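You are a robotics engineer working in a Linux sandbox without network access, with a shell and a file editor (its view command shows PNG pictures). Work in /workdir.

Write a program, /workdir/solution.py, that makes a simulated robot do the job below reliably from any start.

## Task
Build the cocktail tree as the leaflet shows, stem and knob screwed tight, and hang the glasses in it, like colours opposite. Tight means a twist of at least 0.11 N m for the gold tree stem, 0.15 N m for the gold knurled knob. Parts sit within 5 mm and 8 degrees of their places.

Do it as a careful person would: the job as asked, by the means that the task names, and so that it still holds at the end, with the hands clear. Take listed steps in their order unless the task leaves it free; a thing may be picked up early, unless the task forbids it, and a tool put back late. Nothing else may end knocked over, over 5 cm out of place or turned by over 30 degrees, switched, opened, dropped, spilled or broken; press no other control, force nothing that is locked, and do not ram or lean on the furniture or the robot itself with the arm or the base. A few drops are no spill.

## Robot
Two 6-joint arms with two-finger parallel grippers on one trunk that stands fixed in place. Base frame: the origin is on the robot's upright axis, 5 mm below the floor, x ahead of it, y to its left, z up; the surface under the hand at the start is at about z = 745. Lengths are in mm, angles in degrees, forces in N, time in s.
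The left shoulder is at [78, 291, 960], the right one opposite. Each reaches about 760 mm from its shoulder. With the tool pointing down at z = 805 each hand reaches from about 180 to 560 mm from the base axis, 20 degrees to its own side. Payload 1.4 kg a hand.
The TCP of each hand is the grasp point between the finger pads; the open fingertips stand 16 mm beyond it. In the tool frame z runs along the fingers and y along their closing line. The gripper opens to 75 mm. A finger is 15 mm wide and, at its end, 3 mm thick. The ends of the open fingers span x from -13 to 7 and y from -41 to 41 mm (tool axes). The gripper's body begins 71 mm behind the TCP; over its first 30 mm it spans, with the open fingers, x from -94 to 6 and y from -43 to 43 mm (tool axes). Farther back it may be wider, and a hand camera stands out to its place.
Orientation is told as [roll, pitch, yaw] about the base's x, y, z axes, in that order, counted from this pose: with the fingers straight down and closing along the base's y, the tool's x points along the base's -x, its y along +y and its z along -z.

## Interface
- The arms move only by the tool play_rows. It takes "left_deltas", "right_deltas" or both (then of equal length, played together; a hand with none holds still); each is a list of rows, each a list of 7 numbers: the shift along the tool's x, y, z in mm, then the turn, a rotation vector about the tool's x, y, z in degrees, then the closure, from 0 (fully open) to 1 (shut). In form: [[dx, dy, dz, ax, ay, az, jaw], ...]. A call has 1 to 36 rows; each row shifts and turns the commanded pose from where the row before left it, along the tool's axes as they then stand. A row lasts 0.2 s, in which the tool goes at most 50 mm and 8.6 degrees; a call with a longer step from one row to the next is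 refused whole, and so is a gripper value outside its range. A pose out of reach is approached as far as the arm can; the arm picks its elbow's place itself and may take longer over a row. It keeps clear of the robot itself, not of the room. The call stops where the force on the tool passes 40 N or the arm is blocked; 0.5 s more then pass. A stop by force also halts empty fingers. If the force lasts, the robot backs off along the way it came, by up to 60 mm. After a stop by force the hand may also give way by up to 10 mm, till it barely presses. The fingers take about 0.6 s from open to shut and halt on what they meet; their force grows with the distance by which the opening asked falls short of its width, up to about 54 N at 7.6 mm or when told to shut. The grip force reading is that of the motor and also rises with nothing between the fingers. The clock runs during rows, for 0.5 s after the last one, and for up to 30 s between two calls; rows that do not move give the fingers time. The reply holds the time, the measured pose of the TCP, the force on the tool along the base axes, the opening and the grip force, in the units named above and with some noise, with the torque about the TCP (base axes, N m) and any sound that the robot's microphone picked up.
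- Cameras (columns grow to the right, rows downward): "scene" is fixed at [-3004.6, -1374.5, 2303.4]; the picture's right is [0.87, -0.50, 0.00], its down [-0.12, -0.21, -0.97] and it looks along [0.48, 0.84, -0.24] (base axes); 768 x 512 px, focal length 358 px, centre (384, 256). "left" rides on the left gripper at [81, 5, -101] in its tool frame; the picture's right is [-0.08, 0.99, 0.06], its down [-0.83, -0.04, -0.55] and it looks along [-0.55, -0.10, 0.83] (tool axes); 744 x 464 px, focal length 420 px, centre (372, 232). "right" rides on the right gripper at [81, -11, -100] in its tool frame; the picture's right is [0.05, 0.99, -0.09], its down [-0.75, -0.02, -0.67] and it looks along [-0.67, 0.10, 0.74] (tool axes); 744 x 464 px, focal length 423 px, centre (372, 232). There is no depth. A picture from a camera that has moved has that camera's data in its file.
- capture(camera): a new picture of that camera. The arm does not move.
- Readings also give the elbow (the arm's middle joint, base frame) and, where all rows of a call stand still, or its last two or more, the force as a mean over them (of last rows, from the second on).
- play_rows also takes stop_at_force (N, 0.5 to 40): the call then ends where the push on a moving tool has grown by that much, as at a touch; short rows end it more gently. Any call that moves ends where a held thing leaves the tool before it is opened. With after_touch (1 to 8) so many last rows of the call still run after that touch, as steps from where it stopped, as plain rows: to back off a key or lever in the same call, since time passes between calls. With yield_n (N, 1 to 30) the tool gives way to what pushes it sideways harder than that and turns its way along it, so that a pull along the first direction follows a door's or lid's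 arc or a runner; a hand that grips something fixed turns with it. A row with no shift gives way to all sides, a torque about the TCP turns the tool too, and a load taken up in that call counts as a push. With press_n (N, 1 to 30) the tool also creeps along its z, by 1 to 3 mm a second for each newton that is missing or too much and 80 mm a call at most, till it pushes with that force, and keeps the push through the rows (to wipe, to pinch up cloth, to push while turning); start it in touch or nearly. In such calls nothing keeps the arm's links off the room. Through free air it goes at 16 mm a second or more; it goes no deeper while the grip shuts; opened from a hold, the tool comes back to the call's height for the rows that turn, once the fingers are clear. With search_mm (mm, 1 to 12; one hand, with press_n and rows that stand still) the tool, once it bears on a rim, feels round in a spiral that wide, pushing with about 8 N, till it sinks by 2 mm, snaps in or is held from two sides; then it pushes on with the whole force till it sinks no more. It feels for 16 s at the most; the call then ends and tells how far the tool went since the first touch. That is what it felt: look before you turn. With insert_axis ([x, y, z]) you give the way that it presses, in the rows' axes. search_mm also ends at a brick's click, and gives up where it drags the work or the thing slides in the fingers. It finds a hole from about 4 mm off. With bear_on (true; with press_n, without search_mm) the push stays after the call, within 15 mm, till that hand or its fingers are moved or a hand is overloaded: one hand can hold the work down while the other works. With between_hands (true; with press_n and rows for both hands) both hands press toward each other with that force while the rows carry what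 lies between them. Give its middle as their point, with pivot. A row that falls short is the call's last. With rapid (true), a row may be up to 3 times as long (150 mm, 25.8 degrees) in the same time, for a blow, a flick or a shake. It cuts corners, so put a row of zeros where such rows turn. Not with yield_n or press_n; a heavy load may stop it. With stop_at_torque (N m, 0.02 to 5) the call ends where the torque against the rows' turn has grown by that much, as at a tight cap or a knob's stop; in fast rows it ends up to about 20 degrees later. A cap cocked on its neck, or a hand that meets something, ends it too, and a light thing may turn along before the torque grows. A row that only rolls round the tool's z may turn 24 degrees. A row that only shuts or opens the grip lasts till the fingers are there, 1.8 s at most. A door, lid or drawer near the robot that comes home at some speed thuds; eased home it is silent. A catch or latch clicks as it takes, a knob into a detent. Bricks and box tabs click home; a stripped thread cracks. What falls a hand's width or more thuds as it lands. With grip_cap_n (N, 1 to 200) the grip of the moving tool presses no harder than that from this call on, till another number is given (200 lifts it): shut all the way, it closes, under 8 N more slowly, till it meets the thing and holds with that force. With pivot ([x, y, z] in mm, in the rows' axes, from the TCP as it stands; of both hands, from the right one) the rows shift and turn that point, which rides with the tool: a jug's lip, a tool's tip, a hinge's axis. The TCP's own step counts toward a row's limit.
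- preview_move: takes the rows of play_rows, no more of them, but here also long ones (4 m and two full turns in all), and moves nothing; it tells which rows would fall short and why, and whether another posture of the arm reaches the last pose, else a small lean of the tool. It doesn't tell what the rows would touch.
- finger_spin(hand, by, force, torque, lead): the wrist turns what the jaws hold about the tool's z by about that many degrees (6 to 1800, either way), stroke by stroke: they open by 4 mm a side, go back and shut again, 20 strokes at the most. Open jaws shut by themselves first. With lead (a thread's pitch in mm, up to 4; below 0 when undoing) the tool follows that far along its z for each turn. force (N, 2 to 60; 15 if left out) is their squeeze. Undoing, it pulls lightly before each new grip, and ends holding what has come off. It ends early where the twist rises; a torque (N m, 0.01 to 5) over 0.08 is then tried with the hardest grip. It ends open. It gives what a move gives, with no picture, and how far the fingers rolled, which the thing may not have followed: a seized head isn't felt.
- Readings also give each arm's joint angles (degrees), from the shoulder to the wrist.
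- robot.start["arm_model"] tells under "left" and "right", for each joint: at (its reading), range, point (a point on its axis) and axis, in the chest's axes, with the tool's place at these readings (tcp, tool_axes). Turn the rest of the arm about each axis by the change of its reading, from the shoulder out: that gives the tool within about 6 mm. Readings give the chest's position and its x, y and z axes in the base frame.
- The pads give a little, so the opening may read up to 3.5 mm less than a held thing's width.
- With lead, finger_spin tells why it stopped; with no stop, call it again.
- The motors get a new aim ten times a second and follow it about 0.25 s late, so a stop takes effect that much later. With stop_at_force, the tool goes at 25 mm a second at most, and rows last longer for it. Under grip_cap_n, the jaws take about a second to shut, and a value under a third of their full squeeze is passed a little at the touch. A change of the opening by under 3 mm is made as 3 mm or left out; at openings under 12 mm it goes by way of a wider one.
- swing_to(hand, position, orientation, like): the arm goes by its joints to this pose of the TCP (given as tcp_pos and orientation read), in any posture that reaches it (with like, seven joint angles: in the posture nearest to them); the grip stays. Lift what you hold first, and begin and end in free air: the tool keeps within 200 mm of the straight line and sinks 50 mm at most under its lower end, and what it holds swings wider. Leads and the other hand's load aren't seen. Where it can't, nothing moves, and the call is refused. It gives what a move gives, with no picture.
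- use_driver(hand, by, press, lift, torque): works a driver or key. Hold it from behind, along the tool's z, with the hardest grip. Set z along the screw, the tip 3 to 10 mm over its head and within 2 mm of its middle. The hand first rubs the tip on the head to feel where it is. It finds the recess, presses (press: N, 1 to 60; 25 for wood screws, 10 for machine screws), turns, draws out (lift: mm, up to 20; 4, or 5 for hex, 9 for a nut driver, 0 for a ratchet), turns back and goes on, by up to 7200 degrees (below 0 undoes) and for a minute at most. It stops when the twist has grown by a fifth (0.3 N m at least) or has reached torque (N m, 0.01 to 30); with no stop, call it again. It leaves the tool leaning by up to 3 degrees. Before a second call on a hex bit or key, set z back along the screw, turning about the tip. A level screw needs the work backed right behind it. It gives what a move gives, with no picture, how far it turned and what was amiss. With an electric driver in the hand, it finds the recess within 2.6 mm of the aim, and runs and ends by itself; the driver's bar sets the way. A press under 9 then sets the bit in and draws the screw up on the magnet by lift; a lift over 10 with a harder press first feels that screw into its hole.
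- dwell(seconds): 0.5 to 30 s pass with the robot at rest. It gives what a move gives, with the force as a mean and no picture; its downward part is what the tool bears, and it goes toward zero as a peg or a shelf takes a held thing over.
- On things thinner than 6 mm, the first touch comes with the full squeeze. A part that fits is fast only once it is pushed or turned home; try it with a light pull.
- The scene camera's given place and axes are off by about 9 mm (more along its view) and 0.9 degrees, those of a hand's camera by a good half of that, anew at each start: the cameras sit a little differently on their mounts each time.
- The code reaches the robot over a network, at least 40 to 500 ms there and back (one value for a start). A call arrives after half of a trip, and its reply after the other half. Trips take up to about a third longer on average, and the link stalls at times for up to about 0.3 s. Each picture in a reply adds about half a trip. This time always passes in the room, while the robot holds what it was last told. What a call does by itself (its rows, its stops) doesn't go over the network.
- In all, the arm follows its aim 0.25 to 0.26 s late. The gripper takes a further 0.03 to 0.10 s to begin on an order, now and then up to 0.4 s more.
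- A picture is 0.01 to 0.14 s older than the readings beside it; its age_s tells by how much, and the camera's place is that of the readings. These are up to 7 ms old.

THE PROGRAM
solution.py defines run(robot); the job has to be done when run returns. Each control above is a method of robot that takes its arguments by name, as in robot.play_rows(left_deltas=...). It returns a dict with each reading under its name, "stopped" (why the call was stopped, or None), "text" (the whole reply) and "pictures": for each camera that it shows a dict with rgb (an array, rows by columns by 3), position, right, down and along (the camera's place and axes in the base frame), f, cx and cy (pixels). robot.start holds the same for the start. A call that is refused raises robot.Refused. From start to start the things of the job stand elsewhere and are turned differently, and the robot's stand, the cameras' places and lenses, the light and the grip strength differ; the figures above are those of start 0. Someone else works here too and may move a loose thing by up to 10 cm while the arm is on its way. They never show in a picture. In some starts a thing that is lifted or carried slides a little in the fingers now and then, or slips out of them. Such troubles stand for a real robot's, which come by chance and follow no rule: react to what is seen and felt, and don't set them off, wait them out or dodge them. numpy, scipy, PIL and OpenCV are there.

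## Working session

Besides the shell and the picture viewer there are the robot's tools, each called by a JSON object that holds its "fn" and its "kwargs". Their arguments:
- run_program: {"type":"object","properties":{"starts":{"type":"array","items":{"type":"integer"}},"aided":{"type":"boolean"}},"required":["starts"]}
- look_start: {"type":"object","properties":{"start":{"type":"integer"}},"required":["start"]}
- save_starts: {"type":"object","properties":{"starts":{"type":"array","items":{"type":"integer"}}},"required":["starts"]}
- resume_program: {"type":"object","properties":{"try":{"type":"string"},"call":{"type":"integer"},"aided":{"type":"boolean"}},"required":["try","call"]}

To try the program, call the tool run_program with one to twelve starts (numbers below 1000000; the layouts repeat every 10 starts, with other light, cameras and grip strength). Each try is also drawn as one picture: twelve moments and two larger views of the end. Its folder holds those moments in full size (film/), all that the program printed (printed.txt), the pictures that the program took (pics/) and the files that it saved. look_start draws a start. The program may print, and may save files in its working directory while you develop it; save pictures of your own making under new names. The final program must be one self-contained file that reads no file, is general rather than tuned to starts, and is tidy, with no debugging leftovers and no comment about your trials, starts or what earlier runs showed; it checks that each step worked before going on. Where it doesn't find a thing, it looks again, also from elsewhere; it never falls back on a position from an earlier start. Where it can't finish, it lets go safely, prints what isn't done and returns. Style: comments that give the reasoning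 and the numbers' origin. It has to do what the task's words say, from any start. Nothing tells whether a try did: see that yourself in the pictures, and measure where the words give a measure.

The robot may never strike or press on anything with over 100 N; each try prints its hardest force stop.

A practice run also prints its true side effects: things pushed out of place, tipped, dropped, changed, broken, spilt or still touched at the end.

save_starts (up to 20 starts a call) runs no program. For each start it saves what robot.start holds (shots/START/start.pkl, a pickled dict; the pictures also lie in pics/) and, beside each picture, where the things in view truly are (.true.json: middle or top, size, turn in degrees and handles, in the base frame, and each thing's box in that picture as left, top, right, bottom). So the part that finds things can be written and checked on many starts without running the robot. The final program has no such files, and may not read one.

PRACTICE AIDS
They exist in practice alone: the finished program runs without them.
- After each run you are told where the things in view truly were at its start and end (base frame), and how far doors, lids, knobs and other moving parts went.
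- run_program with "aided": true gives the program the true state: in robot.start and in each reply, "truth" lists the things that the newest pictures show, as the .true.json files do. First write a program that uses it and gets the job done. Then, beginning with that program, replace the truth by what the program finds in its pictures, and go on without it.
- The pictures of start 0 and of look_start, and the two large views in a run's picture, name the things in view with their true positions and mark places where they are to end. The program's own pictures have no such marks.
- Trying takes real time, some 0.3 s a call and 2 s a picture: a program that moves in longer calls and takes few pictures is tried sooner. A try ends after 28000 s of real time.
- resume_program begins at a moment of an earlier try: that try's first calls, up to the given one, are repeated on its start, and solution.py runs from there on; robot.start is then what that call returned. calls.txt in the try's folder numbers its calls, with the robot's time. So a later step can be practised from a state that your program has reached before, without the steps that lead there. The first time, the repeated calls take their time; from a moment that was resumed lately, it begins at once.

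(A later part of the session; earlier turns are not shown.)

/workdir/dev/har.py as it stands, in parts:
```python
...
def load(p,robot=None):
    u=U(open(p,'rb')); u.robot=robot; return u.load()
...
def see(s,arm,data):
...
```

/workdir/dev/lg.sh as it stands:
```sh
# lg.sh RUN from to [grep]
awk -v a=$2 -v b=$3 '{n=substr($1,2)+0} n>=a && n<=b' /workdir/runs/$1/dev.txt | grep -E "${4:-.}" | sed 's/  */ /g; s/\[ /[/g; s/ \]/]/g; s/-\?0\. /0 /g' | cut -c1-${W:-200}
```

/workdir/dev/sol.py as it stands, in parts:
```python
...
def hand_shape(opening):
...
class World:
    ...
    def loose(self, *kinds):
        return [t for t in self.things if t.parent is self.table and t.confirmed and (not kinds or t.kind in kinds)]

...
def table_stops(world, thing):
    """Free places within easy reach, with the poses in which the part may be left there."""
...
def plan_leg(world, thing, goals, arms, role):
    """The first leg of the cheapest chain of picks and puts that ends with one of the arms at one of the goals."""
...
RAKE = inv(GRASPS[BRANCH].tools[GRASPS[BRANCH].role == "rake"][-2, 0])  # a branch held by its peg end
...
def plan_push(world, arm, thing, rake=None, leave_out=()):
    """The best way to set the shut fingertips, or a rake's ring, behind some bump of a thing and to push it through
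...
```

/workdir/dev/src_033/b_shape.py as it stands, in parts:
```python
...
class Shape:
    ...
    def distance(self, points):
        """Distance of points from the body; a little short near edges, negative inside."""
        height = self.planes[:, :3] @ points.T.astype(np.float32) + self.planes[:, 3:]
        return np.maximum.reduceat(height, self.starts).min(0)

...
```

```bash
cd /workdir/dev; W=170 bash lg.sh 036_start108 0 2000 '##|>> (pick|put|push|rake|draw|lay)' | sed 's/\.[0-9]//g; s/>> //' | cut -c1-75 | paste - - | head -70
```

```text
[28 55] pick left branch[488 212 750] 	[41 71] put_down left stop[444 416 765][-0 0 1.] 
[51 84] pick left knob[489 86 757] 	[61 96] put_down left stop[380 580 746][0 0 1.] 
[68 111] draw_foot	[88 173] draw_foot
[106 202] draw_foot	[125 234] pick left branch[651 211 770] 
[136 255] put_down left stop[537 524 762][0 0 -0] 	[146 273] push left branch[769 272 752]
[157 327] pick left branch[720 212 752] 	[168 340] put_down left stop[524 416 767][-0 0 1.] 
[179 364] rake_in left purple glass[837 -15 784]	[179 364] pick left branch[419 461 751] 
[191 412] put_down left stop[356 464 767][0 -0 1.] 	[198 425] pick left branch[399 440 751] 
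[206 438] push left purple glass[838. -15 783]	[217 467] push left purple glass[790 -65 783]
[229 492] put_down left stop[435 -176 767][0 -0 1.] 	[240 516] pick right purple glass[694 -129 783] 
[251 548] put_down right stop[560 0 746][0 0 1.] 	[263 569] pick right pink glass[678. -278 785.] 
[270 596] put_down right stop[460 -20 748][0 0 1.] 	[279 614] rake_in right stem[902 -310 767]
[279 614] pick right branch[460 -222 753] 	[289 646] push right stem[902 -310 767]
[300 674] push right stem[879 -355 767]	[317 703] put_down right stop[455 -283 769.][0 0 1.] 
[327 723] pick right pink glass[505 -115 784] 	[338 745] put_down right stop[500 -400 748.][0 0 1.] 
[348 762] pick right purple glass[738 -90 785.] 	[356 780] put_down right stop[620 -420 747][0 0 1.] 
[365 797] rake_in right hub[859. -120 760]	[365 797] pick right branch[483. -239 752] 
[373 814] push right hub[859. -120 760]	[384 838] push right hub[824 -70 761]
[398 869] push right hub[816 -121 760]	[412 898] push right hub[756 -116 761.]
[424 928] put_down right stop[455 -243 768][0 0 1.] 	[434 947] pick right pink glass[499 -400 785] 
[442 960] put_down right stop[440 -100 748.][0 0 1.] 	[452 979] pick right purple glass[621 -419 785] 
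[460 990] put_down right stop[560 -100 748][0 0 1.] 	[472 1009] pick right stem[862 -422 767] 
[479 1020] lay_down right	[479 1020] put_down right stop[586 -322 767][-0 -0 0] 
[489 1039] pick right stem[517 -359 766] 	[496 1048] lay_down right
[496 1048] put_down right stop[591 -328 768][-0 -0 0.] 	[505 1062] pick right stem[520 -360 766] 
[513 1073] lay_down right	[513 1073] put_down right stop[590 -327 768][-0 -0 0.] 
[523 1086] pick right stem[521 -360 766] 	[535 1101] lay_down right
[535 1101] put_down right stop[590 -327 768][-0 -0 0.] 	[544 1115] pick right stem[520 -359 766] 
[554 1128] lay_down right	[554 1128] put_down right stop[590 -327. 768][-0 -0 0.] 
[564 1141] pick right stem[521. -360 766] 	[572 1153] lay_down right
[572 1153] put_down right stop[590 -326 768][-0 -0 0.] 	[584 1169] pick right stem[520 -361 766] 
[594 1182] lay_down right	[594 1182] put_down right stop[590 -326 768][-0 -0 -0.] 
[606 1198] pick right stem[522 -361 766] 	[618 1212] lay_down right
[618 1212] put_down right stop[590 -325 768][-0 -0 0.] 	[630 1228] pick right stem[523 -360 766] 
[639 1240] lay_down right	[639 1240] put_down right stop[589 -325 768.][-0 -0 0.] 
[649 1253] pick right stem[520 -360 766] 	[657 1264] lay_down right
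[657 1264] put_down right stop[589 -325. 768.][-0 -0 0.] 	[668 1278] pick right stem[519 -360 766] 
[678 1291] lay_down right	[678 1291] put_down right stop[589 -325. 768.][-0 -0 0.] 
[687 1304] pick right stem[521 -361 766] 	[697 1316] lay_down right
[697 1316] put_down right stop[589 -325. 768.][-0 -0 -0.] 	[706 1329] pick right stem[518 -361 766] 
[716 1342] lay_down right	[716 1342] put_down right stop[589 -325 768][-0 -0 0.] 
[725 1356] pick right stem[520 -361 766] 	[735 1369] lay_down right
[735 1369] put_down right stop[590 -325 768][-0 -0 0.] 	[745 1382] pick right stem[518 -362 766] 
[755 1395] lay_down right	[755 1395] put_down right stop[589 -325 768][-0 -0 0.] 
[764 1408] pick right stem[519 -361 766] 	[774 1421] lay_down right
[774 1421] put_down right stop[589 -325 768][-0 -0 0.] 	[784 1435] pick right stem[520 -360 766] 
[794 1448] lay_down right	[794 1448] put_down right stop[590 -326 768][-0 -0 0.] 
[803 1461] pick right stem[520 -361. 766] 	[813 1474] lay_down right
[813 1474] put_down right stop[590 -326 768][-0 -0 0.] 	[822 1486] pick right stem[521. -360 766] 
[832 1499] lay_down right	[832 1499] put_down right stop[590 -326 768][-0 -0 0.] 
[844 1516] pick right stem[521 -359 766] 	[854 1529] lay_down right
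[854 1529] put_down right stop[590 -327 768][-0 -0 0.] 	[864 1542] pick right stem[520 -360 766] 
[874 1555] lay_down right	[874 1555] put_down right stop[590 -326 768.][-0 -0 0.] 
[886 1571] pick right stem[520 -361 766] 	[896 1584] lay_down right
[896 1584] put_down right stop[590 -325 768][-0 -0 0.] 	[906 1597] pick right stem[521 -361 766] 
[916 1610] lay_down right	[916 1610] put_down right stop[590 -325 768.][-0 -0 0.] 
[927 1624] pick right stem[520 -362 767.] 	[935 1635] lay_down right
[935 1635] put_down right stop[590 -325 768][-0 -0 0.] 	[944 1648] pick right stem[520 -361 766] 
[953 1659] lay_down right	[953 1659] put_down right stop[589 -325 768.][-0 -0 0.] 
[963 1673] pick right stem[520 -361 767.] 	[971 1683] lay_down right
[971 1683] put_down right stop[589 -325. 768.][-0 -0 0.] 	[981 1697] pick right stem[521 -360 766] 
[991 1710] lay_down right	[991 1710] put_down right stop[589 -325. 768.][-0 -0 0.] 
[1003 1725] pick right stem[520 -360 767] 	[1013 1739] lay_down right
[1013 1739] put_down right stop[589 -325 768.][-0 -0 0.] 	[1022 1752] pick right stem[520 -362. 766] 
[1029 1762] lay_down right	[1029 1762] put_down right stop[589 -325 768.][-0 -0 0.] 
[1040 1777] pick right stem[521 -360 766] 	[1051 1791] lay_down right
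[1051 1791] put_down right stop[590 -325 768.][-0 -0 0.] 	[1060 1804] pick right stem[519 -361 766] 
[1070 1818] lay_down right	[1070 1818] put_down right stop[589 -325 768][-0 -0 -0.] 
[1080 1833] pick right stem[520 -362 767] 	[1088 1844] lay_down right
[1088 1844] put_down right stop[590 -325 768.][-0 -0 0.] 	[1097 1857] pick right stem[519 -362 767] 
```

```bash
cd /workdir/dev; W=150 bash lg.sh 036_start105 840 935 '##|>> |PIC|grip_cap|STOP' | sed 's/\.[0-9]//g' | cut -c1-150; cat > t.py <<'E'
import resource,time
m=lambda s:print(s,resource.getrusage(0).ru_maxrss//1024,'MB',round(time.process_time(),1))
import numpy,cv2,scipy.ndimage,scipy.spatial; m('libs')
from har import *
m('import')
H=load('/workdir/runs/034_start28/ck/219.pkl'); w=H.world
ww,arm,data=load('/workdir/runs/034_start28/ov/4.pkl'); data['rgb']=cv2.imdecode(data['rgb'],1); ww.white=ww.white*1.; ww.not_white=ww.not_white*1.; ww.see(arm,data); m('see')
for k in range(64): hand_shape(k+.1).distance(np.zeros((1,3)))
m('hands')
t=w.loose(BRANCH)[0]; st=table_stops(w,t); m('stops'); plan_leg(w,t,st,H.arms,''); m('leg')
t=w.loose(KNOB)[0]; st=table_stops(w,t); m('stops'); plan_leg(w,t,st,H.arms,''); m('leg')
plan_push(w,H.arms[1],w.loose(HUB)[0],RAKE); m('push')
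plan_push(w,H.arms[1],w.loose(STEM)[0],RAKE); m('push')
E
python3 t.py; cat ../src/b_shape.py
```

```text
[842 1692] PIC 158 l 0s 2 
[846 1699] l 2 [0 0 0 0 0 0.] 1 {'grip_cap_n': 12} -> [520 -37 799] [-2. -26 -16] F [1 -0 1.] t 01 w 54 14 
[848 1700] PIC 159 l 0s 2 HELD purp[-1 -0 -1 0 -0 -0] s08/00
[849 1704] l 33 [-140 268 -218 -56 -20 -72] 1 -> [525 -41 941] [-6 -37. -13] F [-7 6 -3] t -06 w 35 0 STOP stopped
[849 1704] ## TROUBLE the left arm was stopped on its way: stopped in row 7 (left hand): the held thing left the tool; the commanded pose is now the m
[852 1710] PIC 160 l 0s 3 NEW purp[586 -98 775]
[852 1710] >> look_anew purple glass[586 -98 775]
[856 1719] PIC 161 r 0s 3 
[856 1719] >> fetch purple glass[586 -97 775] 
[856 1719] >> pick right purple glass[586 -97 775] 
[858 1723] PIC 162 r 0s 2 
[862 1730] r 2 [0 0 0 0 0 0.] 1 {'grip_cap_n': 12} -> [590 -106 776] [-1 -39 -39] F [-1 0 0.] t 04 w 54 15 
[864 1731] PIC 163 r 0s 1 HELD purp[-2 -0 -0 -0 0 -0] s06/06
[864 1731] >> put_down right stop[391 -96 775][0 1. 0.] 
[866 1738] PIC 164 r 0s 4 HELD purp[-0 0 0 0 -0 0.] s03/03
[872 1745] PIC 165 r 0s 6 
[872 1745] >> pick left purple glass[401 -60 774] 
[874 1751] ## TROUBLE the left arm finds no free way ['fit:2381', 'fetch:1987', 'pick:1898', 'approach:1880', 'go:1793', 'travel:1346', 'route:1256']
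[875 1756] >> fetch purple glass[401 -60 774] 
[875 1756] >> pick left purple glass[401 -60 774] 
[875 1756] ## TROUBLE the left arm finds no free way ['fit:2381', 'fetch:1987', 'pick:1898', 'approach:1880', 'go:1793', 'travel:1346', 'route:1256']
[876 1761] >> fetch purple glass[401 -60 774] 
[876 1761] >> pick left purple glass[401 -60 774] 
[878 1770] PIC 166 l 0s 2 
[884 1778] l 2 [0 0 0 0 0 0.] 1 {'grip_cap_n': 12} -> [402 -41 773] [0 -20 -74] F [0 0 0] t -01 w 68 13 
[886 1781] ## TROUBLE the fingers did not close properly on the purple glass ['fit:2381', 'fetch:1987', 'pick:1903']
[887 1783] >> fetch purple glass[402 -59. 774] 
[887 1783] >> pick left purple glass[402 -59. 774] 
[889 1786] PIC 167 l 0s 2 
[894 1793] l 2 [0 0 0 0 0 0.] 1 {'grip_cap_n': 12} -> [404 -43 770] [7 -42. -80] F [-1 0 0] t -02 w 68 12 
[896 1796] ## TROUBLE the fingers did not close properly on the purple glass ['fit:2381', 'fetch:1987', 'pick:1903']
[897 1799] >> fetch purple glass[402 -58 774] 
[897 1799] >> pick left purple glass[402 -58 774] 
[899 1803] PIC 168 l 0s 1 
[903 1809] l 2 [0 0 0 0 0 0.] 1 {'grip_cap_n': 12} -> [403 -38 773] [6 -20 -128] F [-1 1 0] t 03 w 68 13 
[905 1812] ## TROUBLE the fingers did not close properly on the purple glass ['fit:2381', 'fetch:1987', 'pick:1903']
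[906 1814] >> fetch purple glass[402 -58 774.] 
[906 1814] >> pick left purple glass[402 -58 774.] 
[908 1817] PIC 169 l 0s 1 
[913 1825] l 2 [0 0 0 0 0 0.] 1 {'grip_cap_n': 12} -> [404 -38 773.] [-4 -21. -99] F [2. -1 1] t 01 w 54 15 
[915 1826] PIC 170 l 0s 1 HELD purp[-1 -0 -2 0 -0 0] s02/02
[919 1846] PIC 171 r 0s 6 
[920 1846] PIC 172 l 0s 11 HELD purp[-0 -0 0 0 0 0.] s00/00
[921 1846] PIC 173 r 0s 6 
[925 1855] ## press ('glass', 1) [0 -0 30 -0 -0] -> [0 -1 -2. 0 0] True
[926 1855] PIC 174 l 0s 8 HELD purp[-0 0 0 0 0 -0] s00/00
[927 1855] PIC 175 r 0s 6 
[931 1860] PIC 176 l 0s 8 purp m1
[932 1860] PIC 177 r 0s 6 
[932 1860] >> verify 
[932 1860] >> look_anew purple glass[386 273 945.]
libs 77 MB 0.5
import 101 MB 1.1
see 154 MB 2.2
hands 154 MB 2.3
stops 154 MB 2.4
leg 154 MB 2.6
stops 154 MB 2.7
leg 154 MB 3.1
push 210 MB 4.3
push 312 MB 6.9
# ======================================================================================================
# Shapes
# ======================================================================================================

GOLD, WALNUT, MARBLE, BEECH, PINK, PURPLE, BLACK = range(7)


class Shape:
    """A rigid body as convex pieces (for hiding and clearance) and as edges (for fitting to pictures)."""

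    def __init__(self, spacing=2.0, is_round=False):
        self.spacing, self.is_round = spacing, is_round
        self.corners, self.faces, self.colours, self.cones = [], [], [], []
        self.creases = np.zeros((0, 13))  # point, tangent, the two face normals, colour

    def add_piece(self, corners, colour):
        faces = ConvexHull(corners).equations
        _, first = np.unique(faces.round(4) + 0.0, axis=0, return_index=True)
        self.corners.append(np.asarray(corners, float))
        self.faces.append(faces[first])
        self.colours.append(colour)
        self.planes = np.vstack(self.faces).astype(np.float32)
        self.starts = np.cumsum([0] + [len(f) for f in self.faces[:-1]])
        self.points = np.vstack(self.corners)
        self.middle = (self.points.min(0) + self.points.max(0)) / 2
        self.radius = norm(self.points - self.middle, axis=1).max()
        return self

    def add_crease(self, points, tangent, first, second, colour):
        columns = [np.broadcast_to(c, points.shape) for c in (points, tangent, first, second)]
        self.creases = np.vstack([self.creases, np.hstack(columns + [np.full((len(points), 1), colour)])])

    def add_line(self, a, b, first, second, colour):
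        count = max(1, int(norm(b - a) / self.spacing))
        self.add_crease(a + np.outer((np.arange(count) + 0.5) / count, b - a), unit(b - a), first, second, colour)

    def add_solid(self, corners, colour):
        """A convex solid with flat faces."""
        faces = self.add_piece(corners, colour).faces[-1]
        on = abs(corners @ faces[:, :3].T + faces[:, 3]) < 1e-3
        for i, j in itertools.combinations(range(len(faces)), 2):
            ends = corners[on[:, i] & on[:, j]]
            if len(ends) == 2:
                self.add_line(*ends, faces[i, :3], faces[j, :3], colour)
        return self

    def add_turned(self, profile, colour, bore=0.0, at=(0.0, 0.0, 0.0)):
        """A solid of revolution about z: (radius, z) from bottom to top, with flat ends and an optional bore."""
        self.axis = at = np.array(at)
        loop = np.array([(bore, profile[0][1]), *profile, (bore, profile[-1][1])], float)
        ahead = np.roll(loop, -1, axis=0)
        normals = unit((ahead - loop)[:, ::-1] * [1, -1])
        for (r, z), (r1, z1), before, after in zip(loop, ahead, np.roll(normals, 1, axis=0), normals):
            if r > 0 and before[0] * after[1] - before[1] * after[0] > 0:  # only convex creases show reliably
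                out = circle(int(np.clip(2 * np.pi * r / self.spacing, 10, 140)))
                self.add_crease(at + out * r + Z * z, np.cross(Z, out), out * before[0] + Z * before[1],
                                out * after[0] + Z * after[1], colour)
            if r > 0 and z1 != z:
                count = max(1, int(np.hypot(r1 - r, z1 - z) / self.spacing))
                for t in (np.arange(count) + 0.5) / count:
                    self.cones.append((r + t * (r1 - r), z + t * (z1 - z), *after, colour))
            if z1 > z and not bore:
                out = circle(32 if r > 40 else 16 if r > 15 else 10)
                self.add_piece(at + np.vstack([out * r + Z * z, out * r1 + Z * z1]), colour)
        if bore:
            for pair in zip(circle(16), circle(16, 1)):
                self.add_piece(at + np.array([out * r + Z * z for out in pair for r, z in loop]), colour)
        return self

    def add_hole(self, rim, normal, colour):
        """The rim of a hole (its corners, anticlockwise about the normal) in a flat face."""
        for a, b in zip(rim, np.roll(rim, -1, axis=0)):
            self.add_line(a, b, normal, unit(np.cross(normal, b - a)), colour)
        return self

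    def entry(self, eye, points):
        """Where the ray from eye through each point enters the body, as a share of the way (inf: it misses)."""
        height = (self.planes[:, :3] @ eye + self.planes[:, 3] + 0.25).astype(np.float32)[:, None]
        rate = self.planes[:, :3] @ (points - eye).T.astype(np.float32)
        share = -height / (rate + np.float32(1e-9))
        enter = np.maximum.reduceat(np.where(rate < 0, share, 0), self.starts)
        leave = np.minimum.reduceat(np.where(rate < 0, np.inf, share), self.starts)
        return np.where(enter < leave, enter, np.inf).min(0)

    def distance(self, points):
        """Distance of points from the body; a little short near edges, negative inside."""
        height = self.planes[:, :3] @ points.T.astype(np.float32) + self.planes[:, 3:]
        return np.maximum.reduceat(height, self.starts).min(0)

    def edges(self, eye):
        """Edge samples that face the eye: point, tangent, outward direction, colour, whether it is a contour."""
        c = self.creases
        sight = unit(eye - c[:, :3])
        first, second = (sight * c[:, 6:9]).sum(1), (sight * c[:, 9:12]).sum(1)
        contour = (first > 0) != (second > 0)
        # A crease between two visible faces shows only if it is sharp and neither face is seen edge on.
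        keep = contour | (np.minimum(first, second) > 0.15) & ((c[:, 6:9] * c[:, 9:12]).sum(1) < 0.3)
        rows = [np.c_[c[:, :6], c[:, 6:9] + c[:, 9:12], c[:, 12], contour][keep]]
        if self.cones:
            r, z, nr, nz, colour = np.array(self.cones).T
            ex, ey, ez = eye - self.axis
            cosine = (nr * r + nz * (z - ez)) / (nr * np.hypot(ex, ey) + 1e-9)
            for side in (-1, 1):
                a = np.arctan2(ey, ex) + side * np.arccos(np.clip(cosine, -1, 1))
                out = np.c_[np.cos(a), np.sin(a), 0 * a]
                vectors = [out * u[:, None] + np.outer(v, Z) for u, v in ((r, z), (-nz, nr), (nr, nz))]
                vectors[0] += self.axis
                rows.append(np.c_[np.hstack(vectors), colour, np.ones(len(a))][abs(cosine) < 1])
        rows = np.vstack(rows)
        rows = rows[self.entry(eye, rows[:, :3]) > 1]
        return rows[:, :3], rows[:, 3:6], rows[:, 6:9], rows[:, 9].astype(int), rows[:, 10] > 0
```

```bash
cd /workdir/src; wc -l *.py; cat j_build.py
```

```text
   104 a_base.py
   113 b_shape.py
    87 c_parts.py
   173 d_vision.py
   154 e_arm.py
   496 f_world.py
   264 g_motion.py
   378 h_plan.py
   279 i_handling.py
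   528 j_build.py
  2576 total
# ======================================================================================================
# Building the tree
# ======================================================================================================

CROWN = Shape().add_turned([(130, 160), (130, 240)], GOLD).add_turned([(30, 0), (30, 160)], GOLD)  # a finished tree
SLOTS = [("stem", 0), ("hub", 0), ("knob", 0), *itertools.product(("branch", "glass"), range(4))]
DRAG = 110  # the stud creeps out of the fingertips under the pull, so they take it anew after this far
PATIENCE = 60  # steps for one slot; a failed one counts four times

# For each loose fit: how far above its seat the part meets its pin or hole, and how well it has to be aimed.
FITS = {"hub": (STEM_LENGTH - COLLAR_TOP, 1.0), "branch": (PEG_LENGTH, 0.6), "glass": (GLASS_SINKS, 1.5)}

# A screwed part meets its stud `entry` above its seat and rests on the thread `thread` above it. It is pinched
# `head` above its base, where it is `width` wide. With `grip` (N) the pads slip at about 0.35 N m, well above
# the task's `tight`, and so guard the thread.
Screw = collections.namedtuple("Screw", "entry thread lead head width grip tight")
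SCREWS = {STEM: Screw(11, 5, 1.25, 119, 36, 18, 0.11), KNOB: Screw(10, 5.5, 0.9, 28, 22.2, 200, 0.15)}
TWIST_MARGIN = 0.08  # N m; four times the scatter of a mean of three readings


class Builder(Handler):
    def __init__(self, robot):
        super().__init__(robot)
        self.tree, self.site, self.screwer, self.sought = {}, None, None, set()
        self.slack = collections.Counter()  # how often a screwed part was not felt to get tight
        self.lanes = []  # (part, arm, joints, points): what a hand and a part that is hard to get at need kept free

    @property
    def foot(self):
        return self.world.loose(FOOT)[0]

    # ---- the building site

    def fence_in(self):
        """Everything needed lies in the hull of the parts and the robot; the leaflet stands somewhere behind it."""
        points = [apply(t.T, t.kind.skin) for t in self.world.loose()] + [box((0, 330), (-650, 650), [0])]
        edges = ConvexHull(np.vstack(points)[:, :2]).equations
        self.world.fence = edges[edges[:, 0] > 0.4] - [0, 0, 45]

    def choose_site(self):
        """A hand can point straight down at the knob only about 400 mm from its arm's base: the foot goes there."""
        world, start = self.world, self.foot.T[:3, 3]
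        grid = box(range(290, 540, 10), range(-560, 561, 15), [world.height])
        way = grid - start
        cost = np.interp(norm(way, axis=1), (0, 14, 15, 1200), (0, 0.2, 2.5, 22))
        cost += np.clip(100 - world.table_margin(grid), 0, None) / 10
        cost[world.table_margin(grid) < 55] = np.inf
        for thing in world.loose():
            if thing.kind is not FOOT:
                offsets = (apply(thing.T, thing.kind.bulk[::15]) - start) * [1, 1, 0]
                along = np.clip(offsets @ way.T / (norm(way, axis=1) ** 2 + 1), 0, 1)
                gaps = np.where(along > 0, norm(offsets[:, None] - along[..., None] * way, axis=-1), np.inf).min(0) - 90
                # The rest has to stay where it is; parts can be moved aside.
                cost += 100 * (gaps < 8) + (gaps < 30) if thing.kind is REST else 2.0 * (gaps < 15)
        costs = [cost + np.interp(norm((grid - arm.base)[:, :2], axis=1), (280, 350, 390, 420, 470, 480),
                                  (30, 0, 0, 2, 12, 1000)) for arm in self.arms]
        a, index = np.unravel_index(np.argmin(costs), (2, len(grid)))
        self.screwer, self.site = self.arms[a], grid[index]
        world.reserved = [(self.site, 150)] + [(at, 105) for at in np.linspace(start, self.site, 8)]

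    def in_the_way(self):
        """The parts that lie in the foot's path or, once it has arrived, that the growing tree would cut off."""
        world, start = self.world, self.foot.T[:3, 3]
        way = (self.site - start) * [1, 1, 0]
        for thing in sorted(world.loose(*PARTS), key=world.remoteness):
            offsets = (apply(thing.T, thing.kind.skin) - start) * [1, 1, 0]
            along = np.clip(offsets @ way / (way @ way + 1), 0, 1)
            if norm(way) > 15 and (norm(offsets - np.outer(along, way), axis=1)[along > 0] < 102).any():
                yield thing
            elif norm(way) <= 15 and thing.kind is not STEM and not self.in_reach(thing, thing.T):
                yield thing

    def best_grasp(self, thing, T, crowned):
        """(cost, arm, tool) for the thing at T if no other loose part were there, but perhaps the finished tree."""
        best = (np.inf,)
        for arm in self.arms:
            obstacles = Obstacles(self.world, arm, self.world.loose(*PARTS) + [thing], other_arm=False)
            obstacles.bodies += [(CROWN, pose(p=self.site), 5)] * crowned
            grasps, costs = taking(obstacles, thing.kind, squared_up(thing.kind, T))
            tool = squared_up(thing.kind, T) @ grasps.tools[np.unravel_index(costs.argmin(), costs.shape)]
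            best = min(best, (costs.min(), arm, tool), key=lambda entry: entry[0])
        return best

    def in_reach(self, thing, T):
        return self.best_grasp(thing, T, True)[0] < 4

    def lane_gap(self, lane, thing, T):
        _, arm, joints, points = lane
        alone = Obstacles(self.world, arm, other_arm=False, slack=100)
        alone.bodies = [(thing.kind.shape, T, 0)]
        return min(*alone.of_postures(joints, 60), *alone.of_spheres(points, 0))

    def set_aside(self, thing, lanes=()):
        def suits(T):
            return all(self.lane_gap(lane, thing, T) > 14 for lane in lanes) and self.in_reach(thing, T)

        def places():
            stops = table_stops(self.world, thing)
            for stop in stops:  # a part that is left the wrong way up will have to be moved once more
                stop.cost, stop.suits = 0.9 * MOVE_COST * (stop.rest[2, 2] < 0.9), suits
            return [stop for stop in stops if norm(apply(stop.rest, thing.kind.shape.middle) - origin) > 40]

        origin = thing.middle
        arm, stop, tool = self.fetch(thing, places, self.arms, "")
        self.put_down(arm, stop, tool)

    def make_way(self, thing, asking=()):
        """Helps a part for which no chain of picks and puts is found."""
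        if thing.parent in self.arms:
            return self.lay_down(thing.parent)
        believed = thing.T
        self.look_anew(thing)
        if thing.misses or norm(step_between(believed, thing.T)) > 5:
            return None
        cost, *grasp = self.best_grasp(thing, thing.T, False)
        if np.isinf(cost):
            return self.draw_nearer(thing, asking)
        arm, tool = grasp
        if not self.unblock(thing, arm, tool, np.zeros(3), asking):
            self.pick(arm, thing, GRASPS[thing.kind].cost[:, None])  # it can be taken, but not left in a known pose
            self.lay_down(arm)
        return None

    def unblock(self, thing, arm, tool, way, asking):
        """Moves a part that is in the way of the hand or the thing as both go along `way`. Tells whether one was."""
        shifts = np.linspace(0, way, 4)
        joints = arm.joints_for(poses(np.eye(3), shifts) @ tool)
        self.lanes.append((thing, arm, joints, apply(thing.T, thing.kind.skin) + shifts[:, None]))
        for other in self.world.loose(*PARTS):
            if other not in (thing, *asking) and self.lane_gap(self.lanes[-1], other, other.T) < 8:
                try:
                    self.set_aside(other, [lane for lane in self.lanes[-3:] if lane[0] is thing])
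                except NoWay:
                    self.make_way(other, (thing, *asking))
                return True
        return False

    def draw_nearer(self, wanted, asking):
        """Pushes a part toward the robot: with the fingertips if they reach it, else with a branch. Of several that
        lie too far away, the easiest goes first and so makes room for the others."""
        world, options = self.world, []
        far = [t for t in world.loose(*PARTS) if np.isinf(self.best_grasp(t, t.T, False)[0])]
        near = [t for t in world.loose(*PARTS) if t not in far]
        rakes = [None] + [RAKE] * any(t.kind is BRANCH for t in near)
        for thing, arm, rake in itertools.product([wanted] if asking else far, self.arms, rakes):
            for leave_out in (near, []):
                push = plan_push(world, arm, thing, rake, leave_out)
                if not push:
                    break
                options.append((push.cost + 5 * (rake is not None) + 2.5 * bool(leave_out), thing, push, rake, leave_out))
        for _, thing, push, rake, leave_out in sorted(options, key=lambda option: option[0]):
            if not leave_out:
                return self.push(push.arm, thing) if rake is None else self.rake_in(push.arm, thing)
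            if self.unblock(thing, push.arm, push.tool, push.way, asking):
                return None
        raise Trouble(f"the {wanted.kind.name} is out of reach")

    def draw_foot(self):
        """Slides the foot, which is too heavy to lift, to the site by its stud."""
        world, foot, grasps = self.world, self.foot, GRASPS[FOOT]
        best = (np.inf,)
        for arm, share in itertools.product(self.arms, (1, 0.6, 0.3)):
            end = shifted(foot.T, share * (self.site - foot.T[:3, 3]) * [1, 1, 0])
            obstacles = Obstacles(world, arm, [foot], other_arm=False)
            onward = grasp_costs(obstacles, grasps, end) + grasps.cost[:, None] + 20 * (1 - share)
            total = (onward + grasp_costs(obstacles, grasps, foot.T)).min()
            best = min(best, (total, arm, onward, end), key=lambda entry: entry[0])
        if np.isinf(best[0]):
            raise Trouble("the foot's stud is out of reach")
        _, arm, onward, end = best
        self.approach(arm, foot, onward)
        self.shut(arm, 7)  # under 8 N the fingers close slowly, and do not strike the unyielding stud
        self.shut(arm, grasps.force)
        begin = arm.T
        way = end[:3, 3] - foot.T[:3, 3]
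        goal = begin[:3, 3] + way + 6 * unit(way)  # under this pull the hand is read some 6 mm ahead of where it is
        # The joints are so soft that the aim runs 50 mm or more ahead before the foot follows.
        for _ in range(12 + int(norm(way) / 8)):
            drawn, left = (arm.T - begin)[:3, 3] * [1, 1, 0], goal - arm.T[:3, 3]
            if left @ unit(way) < 3 or norm(drawn) > DRAG or norm(step_between(arm.read, arm.aim)[:3]) > 130:
                break
            step = unit(left * [1, 1, 0]) * np.clip(norm(left), 8, 24) + Z * (left[2] - 0.5)
            if self.play(arm, [shifted(arm.aim, step * k / 4) for k in (1, 2, 3, 4)])["stopped"] or arm.opening < 3:
                break
        world.shove(foot, drawn, 3 if arm.opening > 3 else 20)
        self.relax(arm)
        self.withdraw(arm, grasps.width[0])
        self.look(arm)

    # ---- fitting parts

    def seat(self, slot):
        """The thing that carries a slot of the tree, and the slot's pose on it."""
        name, k = slot
        if name == "stem":
            return self.foot, pose(p=Z * BOSS_TOP)
        stem = self.tree["stem", 0]
        if name == "hub":  # with a corner toward the arm, no branch points straight at it or away from it
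            outward = (stem.T[:3, 3] - self.screwer.base) * [1, 1, 0]
            return stem, pose(frame(Z, stem.T[:3, :3].T @ outward) @ rot(45 * Z), Z * COLLAR_TOP)
        if name == "knob":
            return stem, pose(p=Z * (COLLAR_TOP + HUB_HEIGHT))
        if name == "branch":
            return self.tree["hub", 0], pose(rot(90 * k * Z)) @ pose(p=(SOCKET_RADIUS, 0, HUB_HEIGHT))
        return self.tree["branch", k], pose(p=RING_MIDDLE - Z * GLASS_SINKS)

    def place_of(self, slot):
        parent, local = self.seat(slot)
        return parent.T @ local

    def height_over(self, thing, slot):
        return (inv(self.place_of(slot)) @ thing.T)[2, 3]

    def jostle(self, by):
        """Allows for the tree having slid or turned a little under a touch."""
        self.world.shove(self.foot, np.zeros(3), by)
        if ("hub", 0) in self.tree:
            self.world.loosen(self.tree["hub", 0], spread(0, (0, 0, 2 * by)))

    def is_at(self, thing, slot, height=3.5):
        """Whether a thing stands in a slot, or at most `height` above it. The task allows 5 mm and 8 degrees."""
        off = inv(self.place_of(slot)) @ thing.T
        turn = norm(rotvec(off)) if thing.kind is BRANCH else angle_between(off[:3, 2], Z)
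        return norm([*off[:2, 3], off[2, 3] - np.clip(off[2, 3], 0, height - 3.5)]) < 3.5 and turn < 6

    def steer(self, arm, T, within):
        """Brings the load to T. Small turns are left alone, since each one upsets the position again."""
        for _ in range(9):
            load = arm.held.T
            step = step_between(load, self.aligned(arm, arm.T, T) @ arm.held.local)
            while np.isinf(reach_cost(arm.joints_for(nudged(load, step) @ inv(arm.held.local)))) and norm(step[3:]) < 12:
                step[3:] += np.cross(unit((T[:3, 3] - arm.base) * [1, 1, 0]), Z)  # lean outward to reach it
            step[3:] *= norm(step[3:]) > 1.2
            if norm(step[:2]) < within and abs(step[2]) < 1.5 and not step[3:].any():
                break
            step[:3] *= 0.8 if norm(step[:3]) < 3 else 1
            self.move(arm, nudged(load, step) @ inv(arm.held.local), 6)

    def insert(self, arm, slot, tool, entry, seated, within):
        """Lowers the load onto its seat. It meets its pin or hole `entry` above that, and can sink to `seated`."""
        thing, (parent, _) = arm.held, self.seat(slot)
        self.go(arm, self.hover(arm, tool, up=entry + 12))
        marks = apply(thing.T, thing.kind.skin[thing.kind.skin[:, 2] < 30])
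        marks = np.vstack([marks, apply(self.place_of(slot), circle(len(marks)) * 20)])
        expected = self.place_of(slot)
        watcher = self.inspect(marks, (200, 240, 290, 350, 430), (20, 27, 35, 45), [thing, parent])
        for attempt in range(8):
            # If the aim was true and it still does not go in, the pictures are a little off: try all round.
            aside = rot(137 * attempt * Z) @ X * 0.4 * attempt * (attempt > 1)
            for _ in range(3):
                self.check_hold(arm, watcher)
                lost = parent.misses > (0 if self.foot.misses else 1)
                if lost or norm((self.place_of(slot) - expected)[:3, 3]) > 20:
                    raise Trouble("the tree is not where it was")
                T = shifted(self.place_of(slot), aside + Z * (entry + 3.5))
                far = norm((T - thing.T)[:2, 3]) > 2 + 2 * within
                self.steer(arm, T, 2 * within if far else within)
                if not far:
                    break
            above = arm.aim
            if self.press_home(arm, slot, entry, seated):
                self.check_hold(arm, watcher)  # before it is let go
                if norm(apply(inv(self.place_of(slot)), thing.T[:3, 3]) - Z * seated) < 4:
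                    return watcher
            self.freely(arm, [nudged(arm.aim, step_between(arm.aim, above) * (k + 1) / 5) for k in range(5)])
            if thing.misses > 4:  # it no longer sits in the fingers as it is believed to
                break
        self.lay_down(arm)  # to be taken afresh
        raise Trouble(f"the {thing.kind.name} does not go onto its seat")

    def press_home(self, arm, slot, entry, seated):
        """Aims below the seat; the arm then presses with about 0.4 N for each mm that it cannot go."""
        def sink(by):
            count = int(by / 3) + 1
            self.freely(arm, [shifted(arm.aim, -Z * by * (k + 1) / count) for k in range(count)])
            return self.height_over(arm.held, slot)

        height = sink(self.height_over(arm.held, slot) - max(seated - 6, entry - 12))
        self.jostle(0.6)
        entered = max(entry - 3.5, (entry + seated) / 2)
        for radius in (4, 7):  # it stands on the rim; the joints' friction leaves a mm or two of such a circle
            if height > entered:
                self.freely(arm, [shifted(arm.aim, out * radius) for out in circle(10)] + [arm.aim])
                height = self.height_over(arm.held, slot)
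        if height > entered:
            return False
        for push in range(4):
            if height < seated + 1.2 and (push or entry - seated < 9):
                return True
            if push:  # rocking frees a part that has wedged
                at = inv(arm.T) @ arm.held.T
                self.freely(arm, [arm.aim @ at @ pose(rot(2.5 * axis)) @ inv(at) for axis in circle(4)] + [arm.aim])
            height = sink(7 if push else min(height - seated + 6, 24))
        return height < seated + 2

    def enter(self, slot, thing, lift=0.0):
        """From now on counts the thing as a part of the tree."""
        parent, local = self.seat(slot)
        if thing.parent in self.arms:
            thing.parent.held = None
        elif thing.kind is HUB:
            local = pose(inv(parent.T) @ thing.T, local[:3, 3])
        self.world.attach(thing, parent, shifted(local, Z * lift), spread(2, (3, 3, 6)))
        self.tree[slot] = thing

    def disown(self, slot):
        """Takes what is in a slot for a loose part again."""
        thing = self.tree.pop(slot)
        thing.seated = False
        self.world.attach(thing, self.world.table, inv(self.world.table.T) @ thing.T, spread(3, 4))

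    def verify(self, slot, since):
        """Makes sure, by two sightings after the first `since`, that a part sits in its slot."""
        world, thing, (_, local) = self.world, self.tree[slot], self.seat(slot)
        for _ in range(4):
            fine = self.is_at(thing, slot)
            if len(thing.seen_from) >= since + 2 + (not fine):
                break
            self.look_anew(thing, elevations=(28, 38, 20, 50))
        if len(thing.seen_from) > since and fine:
            return world.pin(thing, local[:3, 3], {STEM: 0.1, HUB: 0.3, KNOB: 0.3}.get(thing.kind, 1.5))
        self.disown(slot)
        if len(thing.seen_from) == since:
            self.lost_at = thing.middle
            world.forget(thing)
        raise Trouble(f"the {thing.kind.name} does not sit in its place")

    def fit(self, slot, thing, entry, within):
        """Puts the hub, a branch or a glass into its slot."""
        if thing.parent not in self.arms and self.is_at(thing, slot):
            self.enter(slot, thing)
            return self.verify(slot, len(thing.seen_from))
        arm, _, tool = self.fetch(thing, lambda: [Stop(self.place_of(slot))], self.arms, "seat")
        watcher = self.insert(arm, slot, tool, entry, 0, within)
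        since = len(thing.seen_from)
        self.enter(slot, thing)
        self.relax(arm)
        self.withdraw(arm, arm.opening)
        for looker in filter(None, (arm, watcher)):
            self.look(looker)
        return self.verify(slot, since)

    # ---- screwing

    def over_axis(self, arm, T, rolls):
        """Tool poses that pinch T's origin from above at the rolls, leaning outward no more than the reach asks."""
        outward = unit((T[:3, 3] - arm.base) * [1, 1, 0])
        leans = np.array([rot(lean * np.cross(outward, Z)) for lean in np.arange(0, 14, 0.5)])
        R = leans @ np.array([rot(roll * Z) @ frame(-Z, -outward) for roll in rolls])[:, None]
        R = swing(Z, self.foot.T[:3, 2]) @ R
        tools = poses(R, T[:3, 3] - R @ SPIN_PINCH)
        fine = np.isfinite(reach_cost(arm.joints_for(tools)))
        if not fine.any(1).all():
            raise Trouble("the tree is too far away for screwing")
        return tools[np.arange(len(tools)), fine.argmax(1)]

    def roll_of(self, arm):
        inward = unit((arm.base - arm.T[:3, 3]) * [1, 1, 0])
        return np.arctan2(np.cross(inward, arm.T[:3, 0])[2], inward @ arm.T[:3, 0]) / DEG

    def stroke(self, arm, T, to, step, **options):
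        roll = self.roll_of(arm)
        rolls = np.linspace(roll, to, 2 + int(abs(to - roll) / step))
        return self.play(arm, list(Posture(arm, arm.joints_for(self.over_axis(arm, T, rolls))).tool), **options)

    def screw(self, slot, thing, screw):
        """Sets the stem or the knob on its thread, unless it stands there already, and screws it tight."""
        arm = self.screwer

        def pinch(lift):
            return self.place_of(slot) @ pose(p=Z * (screw.head + lift))

        if thing.parent not in self.arms and self.is_at(thing, slot, screw.thread + 2):
            arm.jaw = 1 - opening_for(screw.width + 10) / 75
            self.go(arm, self.hover(arm, self.over_axis(arm, pinch(3), [85])[0], back=BACK_OFF))
            self.look(arm)
            self.move(arm, self.over_axis(arm, pinch(3), [85])[0], 8, within=2)
        else:
            self.fetch(thing, lambda: [Stop(self.place_of(slot))], [arm], "spin")
            tool = self.aligned(arm, self.over_axis(arm, pinch(0), [85])[0], self.place_of(slot))
            arm.adrift = True  # the strokes need the commanded pose exactly
            self.insert(arm, slot, tool, screw.entry, screw.thread, 0.8)
            lift = apply(inv(pinch(0)) @ arm.T, SPIN_PINCH)[2]
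            self.stroke(arm, pinch(lift - 3), -90, 7)  # the first half turn, with a light push, makes the thread catch
        self.enter(slot, thing, screw.thread)
        try:
            tight = self.tighten(arm, pinch, screw)
            thing.local, since, arm.adrift = self.seat(slot)[1], len(thing.seen_from), True
            self.withdraw(arm, screw.width)
        except Trouble:
            self.disown(slot)
            raise
        self.jostle(4)
        self.look(arm)
        self.verify(slot, since)
        self.slack[thing.kind] = 0 if tight else self.slack[thing.kind] + 1
        if 0 < self.slack[thing.kind] < 3:
            self.disown(slot)
            raise Trouble(f"the {thing.kind.name} was not felt to get tight")

    def tighten(self, arm, pinch, screw):
        """Turns a screw by half a turn for each grip; returns whether it got tight."""
        idle, grip, lag = [], screw.grip, np.zeros(3)
        for stroke in range(1, int(2 * screw.thread / screw.lead) + 9):
            axis = pinch(max(0.0, screw.thread - stroke * screw.lead / 2) + 1)
            self.open(arm, opening_for(screw.width + 10))
            for _ in range(3):
                self.stroke(arm, shifted(axis, lag), 90, 15, rapid=True)
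                miss = axis[:3, 3] - apply(arm.T, SPIN_PINCH)
                lag += 0.5 * miss * (norm(miss) < 10)
                if norm(miss) < 3:
                    break
            else:
                return False
            self.shut(arm, grip)
            if arm.opening < screw.width - 8:
                return False
            twist = self.run_down(arm, shifted(axis, lag), idle, screw.tight + TWIST_MARGIN)
            if twist:
                self.relax(arm)
                grip *= 1.5  # if it is not tight yet, the fingers have slipped
            if twist > screw.tight + TWIST_MARGIN:
                return True
        return False

    def run_down(self, arm, axis, idle, enough):
        """One stroke. Returns the lasting twist, beyond the usual one in `idle`, that ended it; else 0."""
        roll, raised = 90, []
        while roll > -88 and len(raised) < 15 and not (len(raised) > 2 and np.mean(raised[-3:]) > enough):
            roll = max(roll - (2 if raised else 20), -90)
            self.stroke(arm, axis, roll, 7.5)
            excess = arm.twist - np.median(idle or [arm.twist])
            if excess > (0.05 if raised else 0.1):  # single readings scatter by 0.03 N m
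                raised.append(excess)
            else:
                raised = []
                idle.append(arm.twist)
        return np.mean(raised[-3:]) if len(raised) > 2 else 0

    # ---- the job

    def due(self, free):
        """The next of the free slots in the leaflet's order, and the kinds that may go there."""
        name = free[0][0]
        if name not in ("branch", "glass"):
            return free[0], [kind for kind in KINDS if kind.name == name]
        # The far side comes first, while nothing is in the way.
        slot = max((s for s in free if s[0] == name),
                   key=lambda s: min(norm(self.place_of(s)[:3, 3] - arm.base) for arm in self.arms))
        if name == "branch":
            return slot, [BRANCH]
        hung = [((k - slot[1]) % 2 == 0, thing.kind) for (name, k), thing in self.tree.items() if name == "glass"]
        return slot, [kind for kind in GLASSES if all(opposite == (other is kind) for opposite, other in hung)]

    def find(self, kinds, in_hand):
        """Searches for whatever has newly gone missing, and in any case for the foot and a part of the kinds."""
        world = self.world

        def at_hand():
            return world.loose(FOOT) and (in_hand or world.loose(*kinds))

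        if not at_hand() or set(world.lacking()) - self.sought:
            self.survey(set(KINDS) - self.sought | {FOOT, *kinds}, self.lost_at)
            self.fence_in()
        self.lost_at, self.sought = None, {REST, *world.lacking()}
        if not at_hand():
            raise Trouble(f"the {kinds[0].name if world.loose(FOOT) else 'foot'} is nowhere to be seen")

    def next_step(self, free):
        """Does whatever is due next."""
        world, (slot, kinds) = self.world, self.due(free)
        held = next((arm.held for arm in self.arms if arm.held), None)
        if held and held.kind not in kinds:
            return self.set_aside(held)
        self.find(kinds, held)
        if slot[0] == "stem":
            self.choose_site()
            for thing in self.in_the_way():
                return self.set_aside(held or thing)
            if norm((self.site - self.foot.T[:3, 3])[:2]) > 15:
                return self.set_aside(held) if held else self.draw_foot()
        self.site = self.foot.T[:3, 3]
        world.reserved = [(self.site, 150)]
        thing = held or min(world.loose(*kinds), key=lambda t: world.remoteness(t) * (not self.is_at(t, slot)))
        if thing.kind in SCREWS:
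            return self.screw(slot, thing, SCREWS[thing.kind])
        return self.fit(slot, thing, *FITS[slot[0]])

    def build(self):
        """Works until the tree is done, or until too many steps in a row have not added to it."""
        steps = []
        while len(self.tree) < len(SLOTS) and steps.count(len(self.tree)) < PATIENCE:
            steps.append(len(self.tree))
            try:
                try:
                    self.next_step([slot for slot in SLOTS if slot not in self.tree])
                except NoWay as trouble:
                    self.make_way(trouble.thing)
            except Trouble as trouble:
                self.setback(trouble)
                steps += [len(self.tree)] * 3

    def setback(self, trouble):
        print(f"Setback: {trouble}.")
        self.call("dwell", seconds=2)  # time for emptied fingers to shut and for a fallen thing to come to rest
        slipped = [self.lost_load(arm) for arm in self.arms]
        if self.attempted is not None and not any(slipped):
            self.world.unlucky.append(self.attempted)

    def finish(self):
        """Lays down whatever is still held, takes the hands clear and tells what is not done."""
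        for arm, _ in itertools.product(self.arms, range(3)):
            try:
                if arm.held:
                    self.lay_down(arm)
                self.park(arm)
            except Trouble as trouble:
                self.setback(trouble)
        left = collections.Counter(name for name, k in SLOTS if (name, k) not in self.tree)
        faults = [f"the {kind.name} was not felt to get tight" for kind, count in self.slack.items() if count]
        faults += [f"{count} x {name} not in the tree" for name, count in left.items()]
        print("Not done: " + "; ".join(faults) + "." if faults else "The tree is built and the glasses hang in it.")


def run(robot):
    builder = Builder(robot)
    builder.build()
    builder.finish()
```

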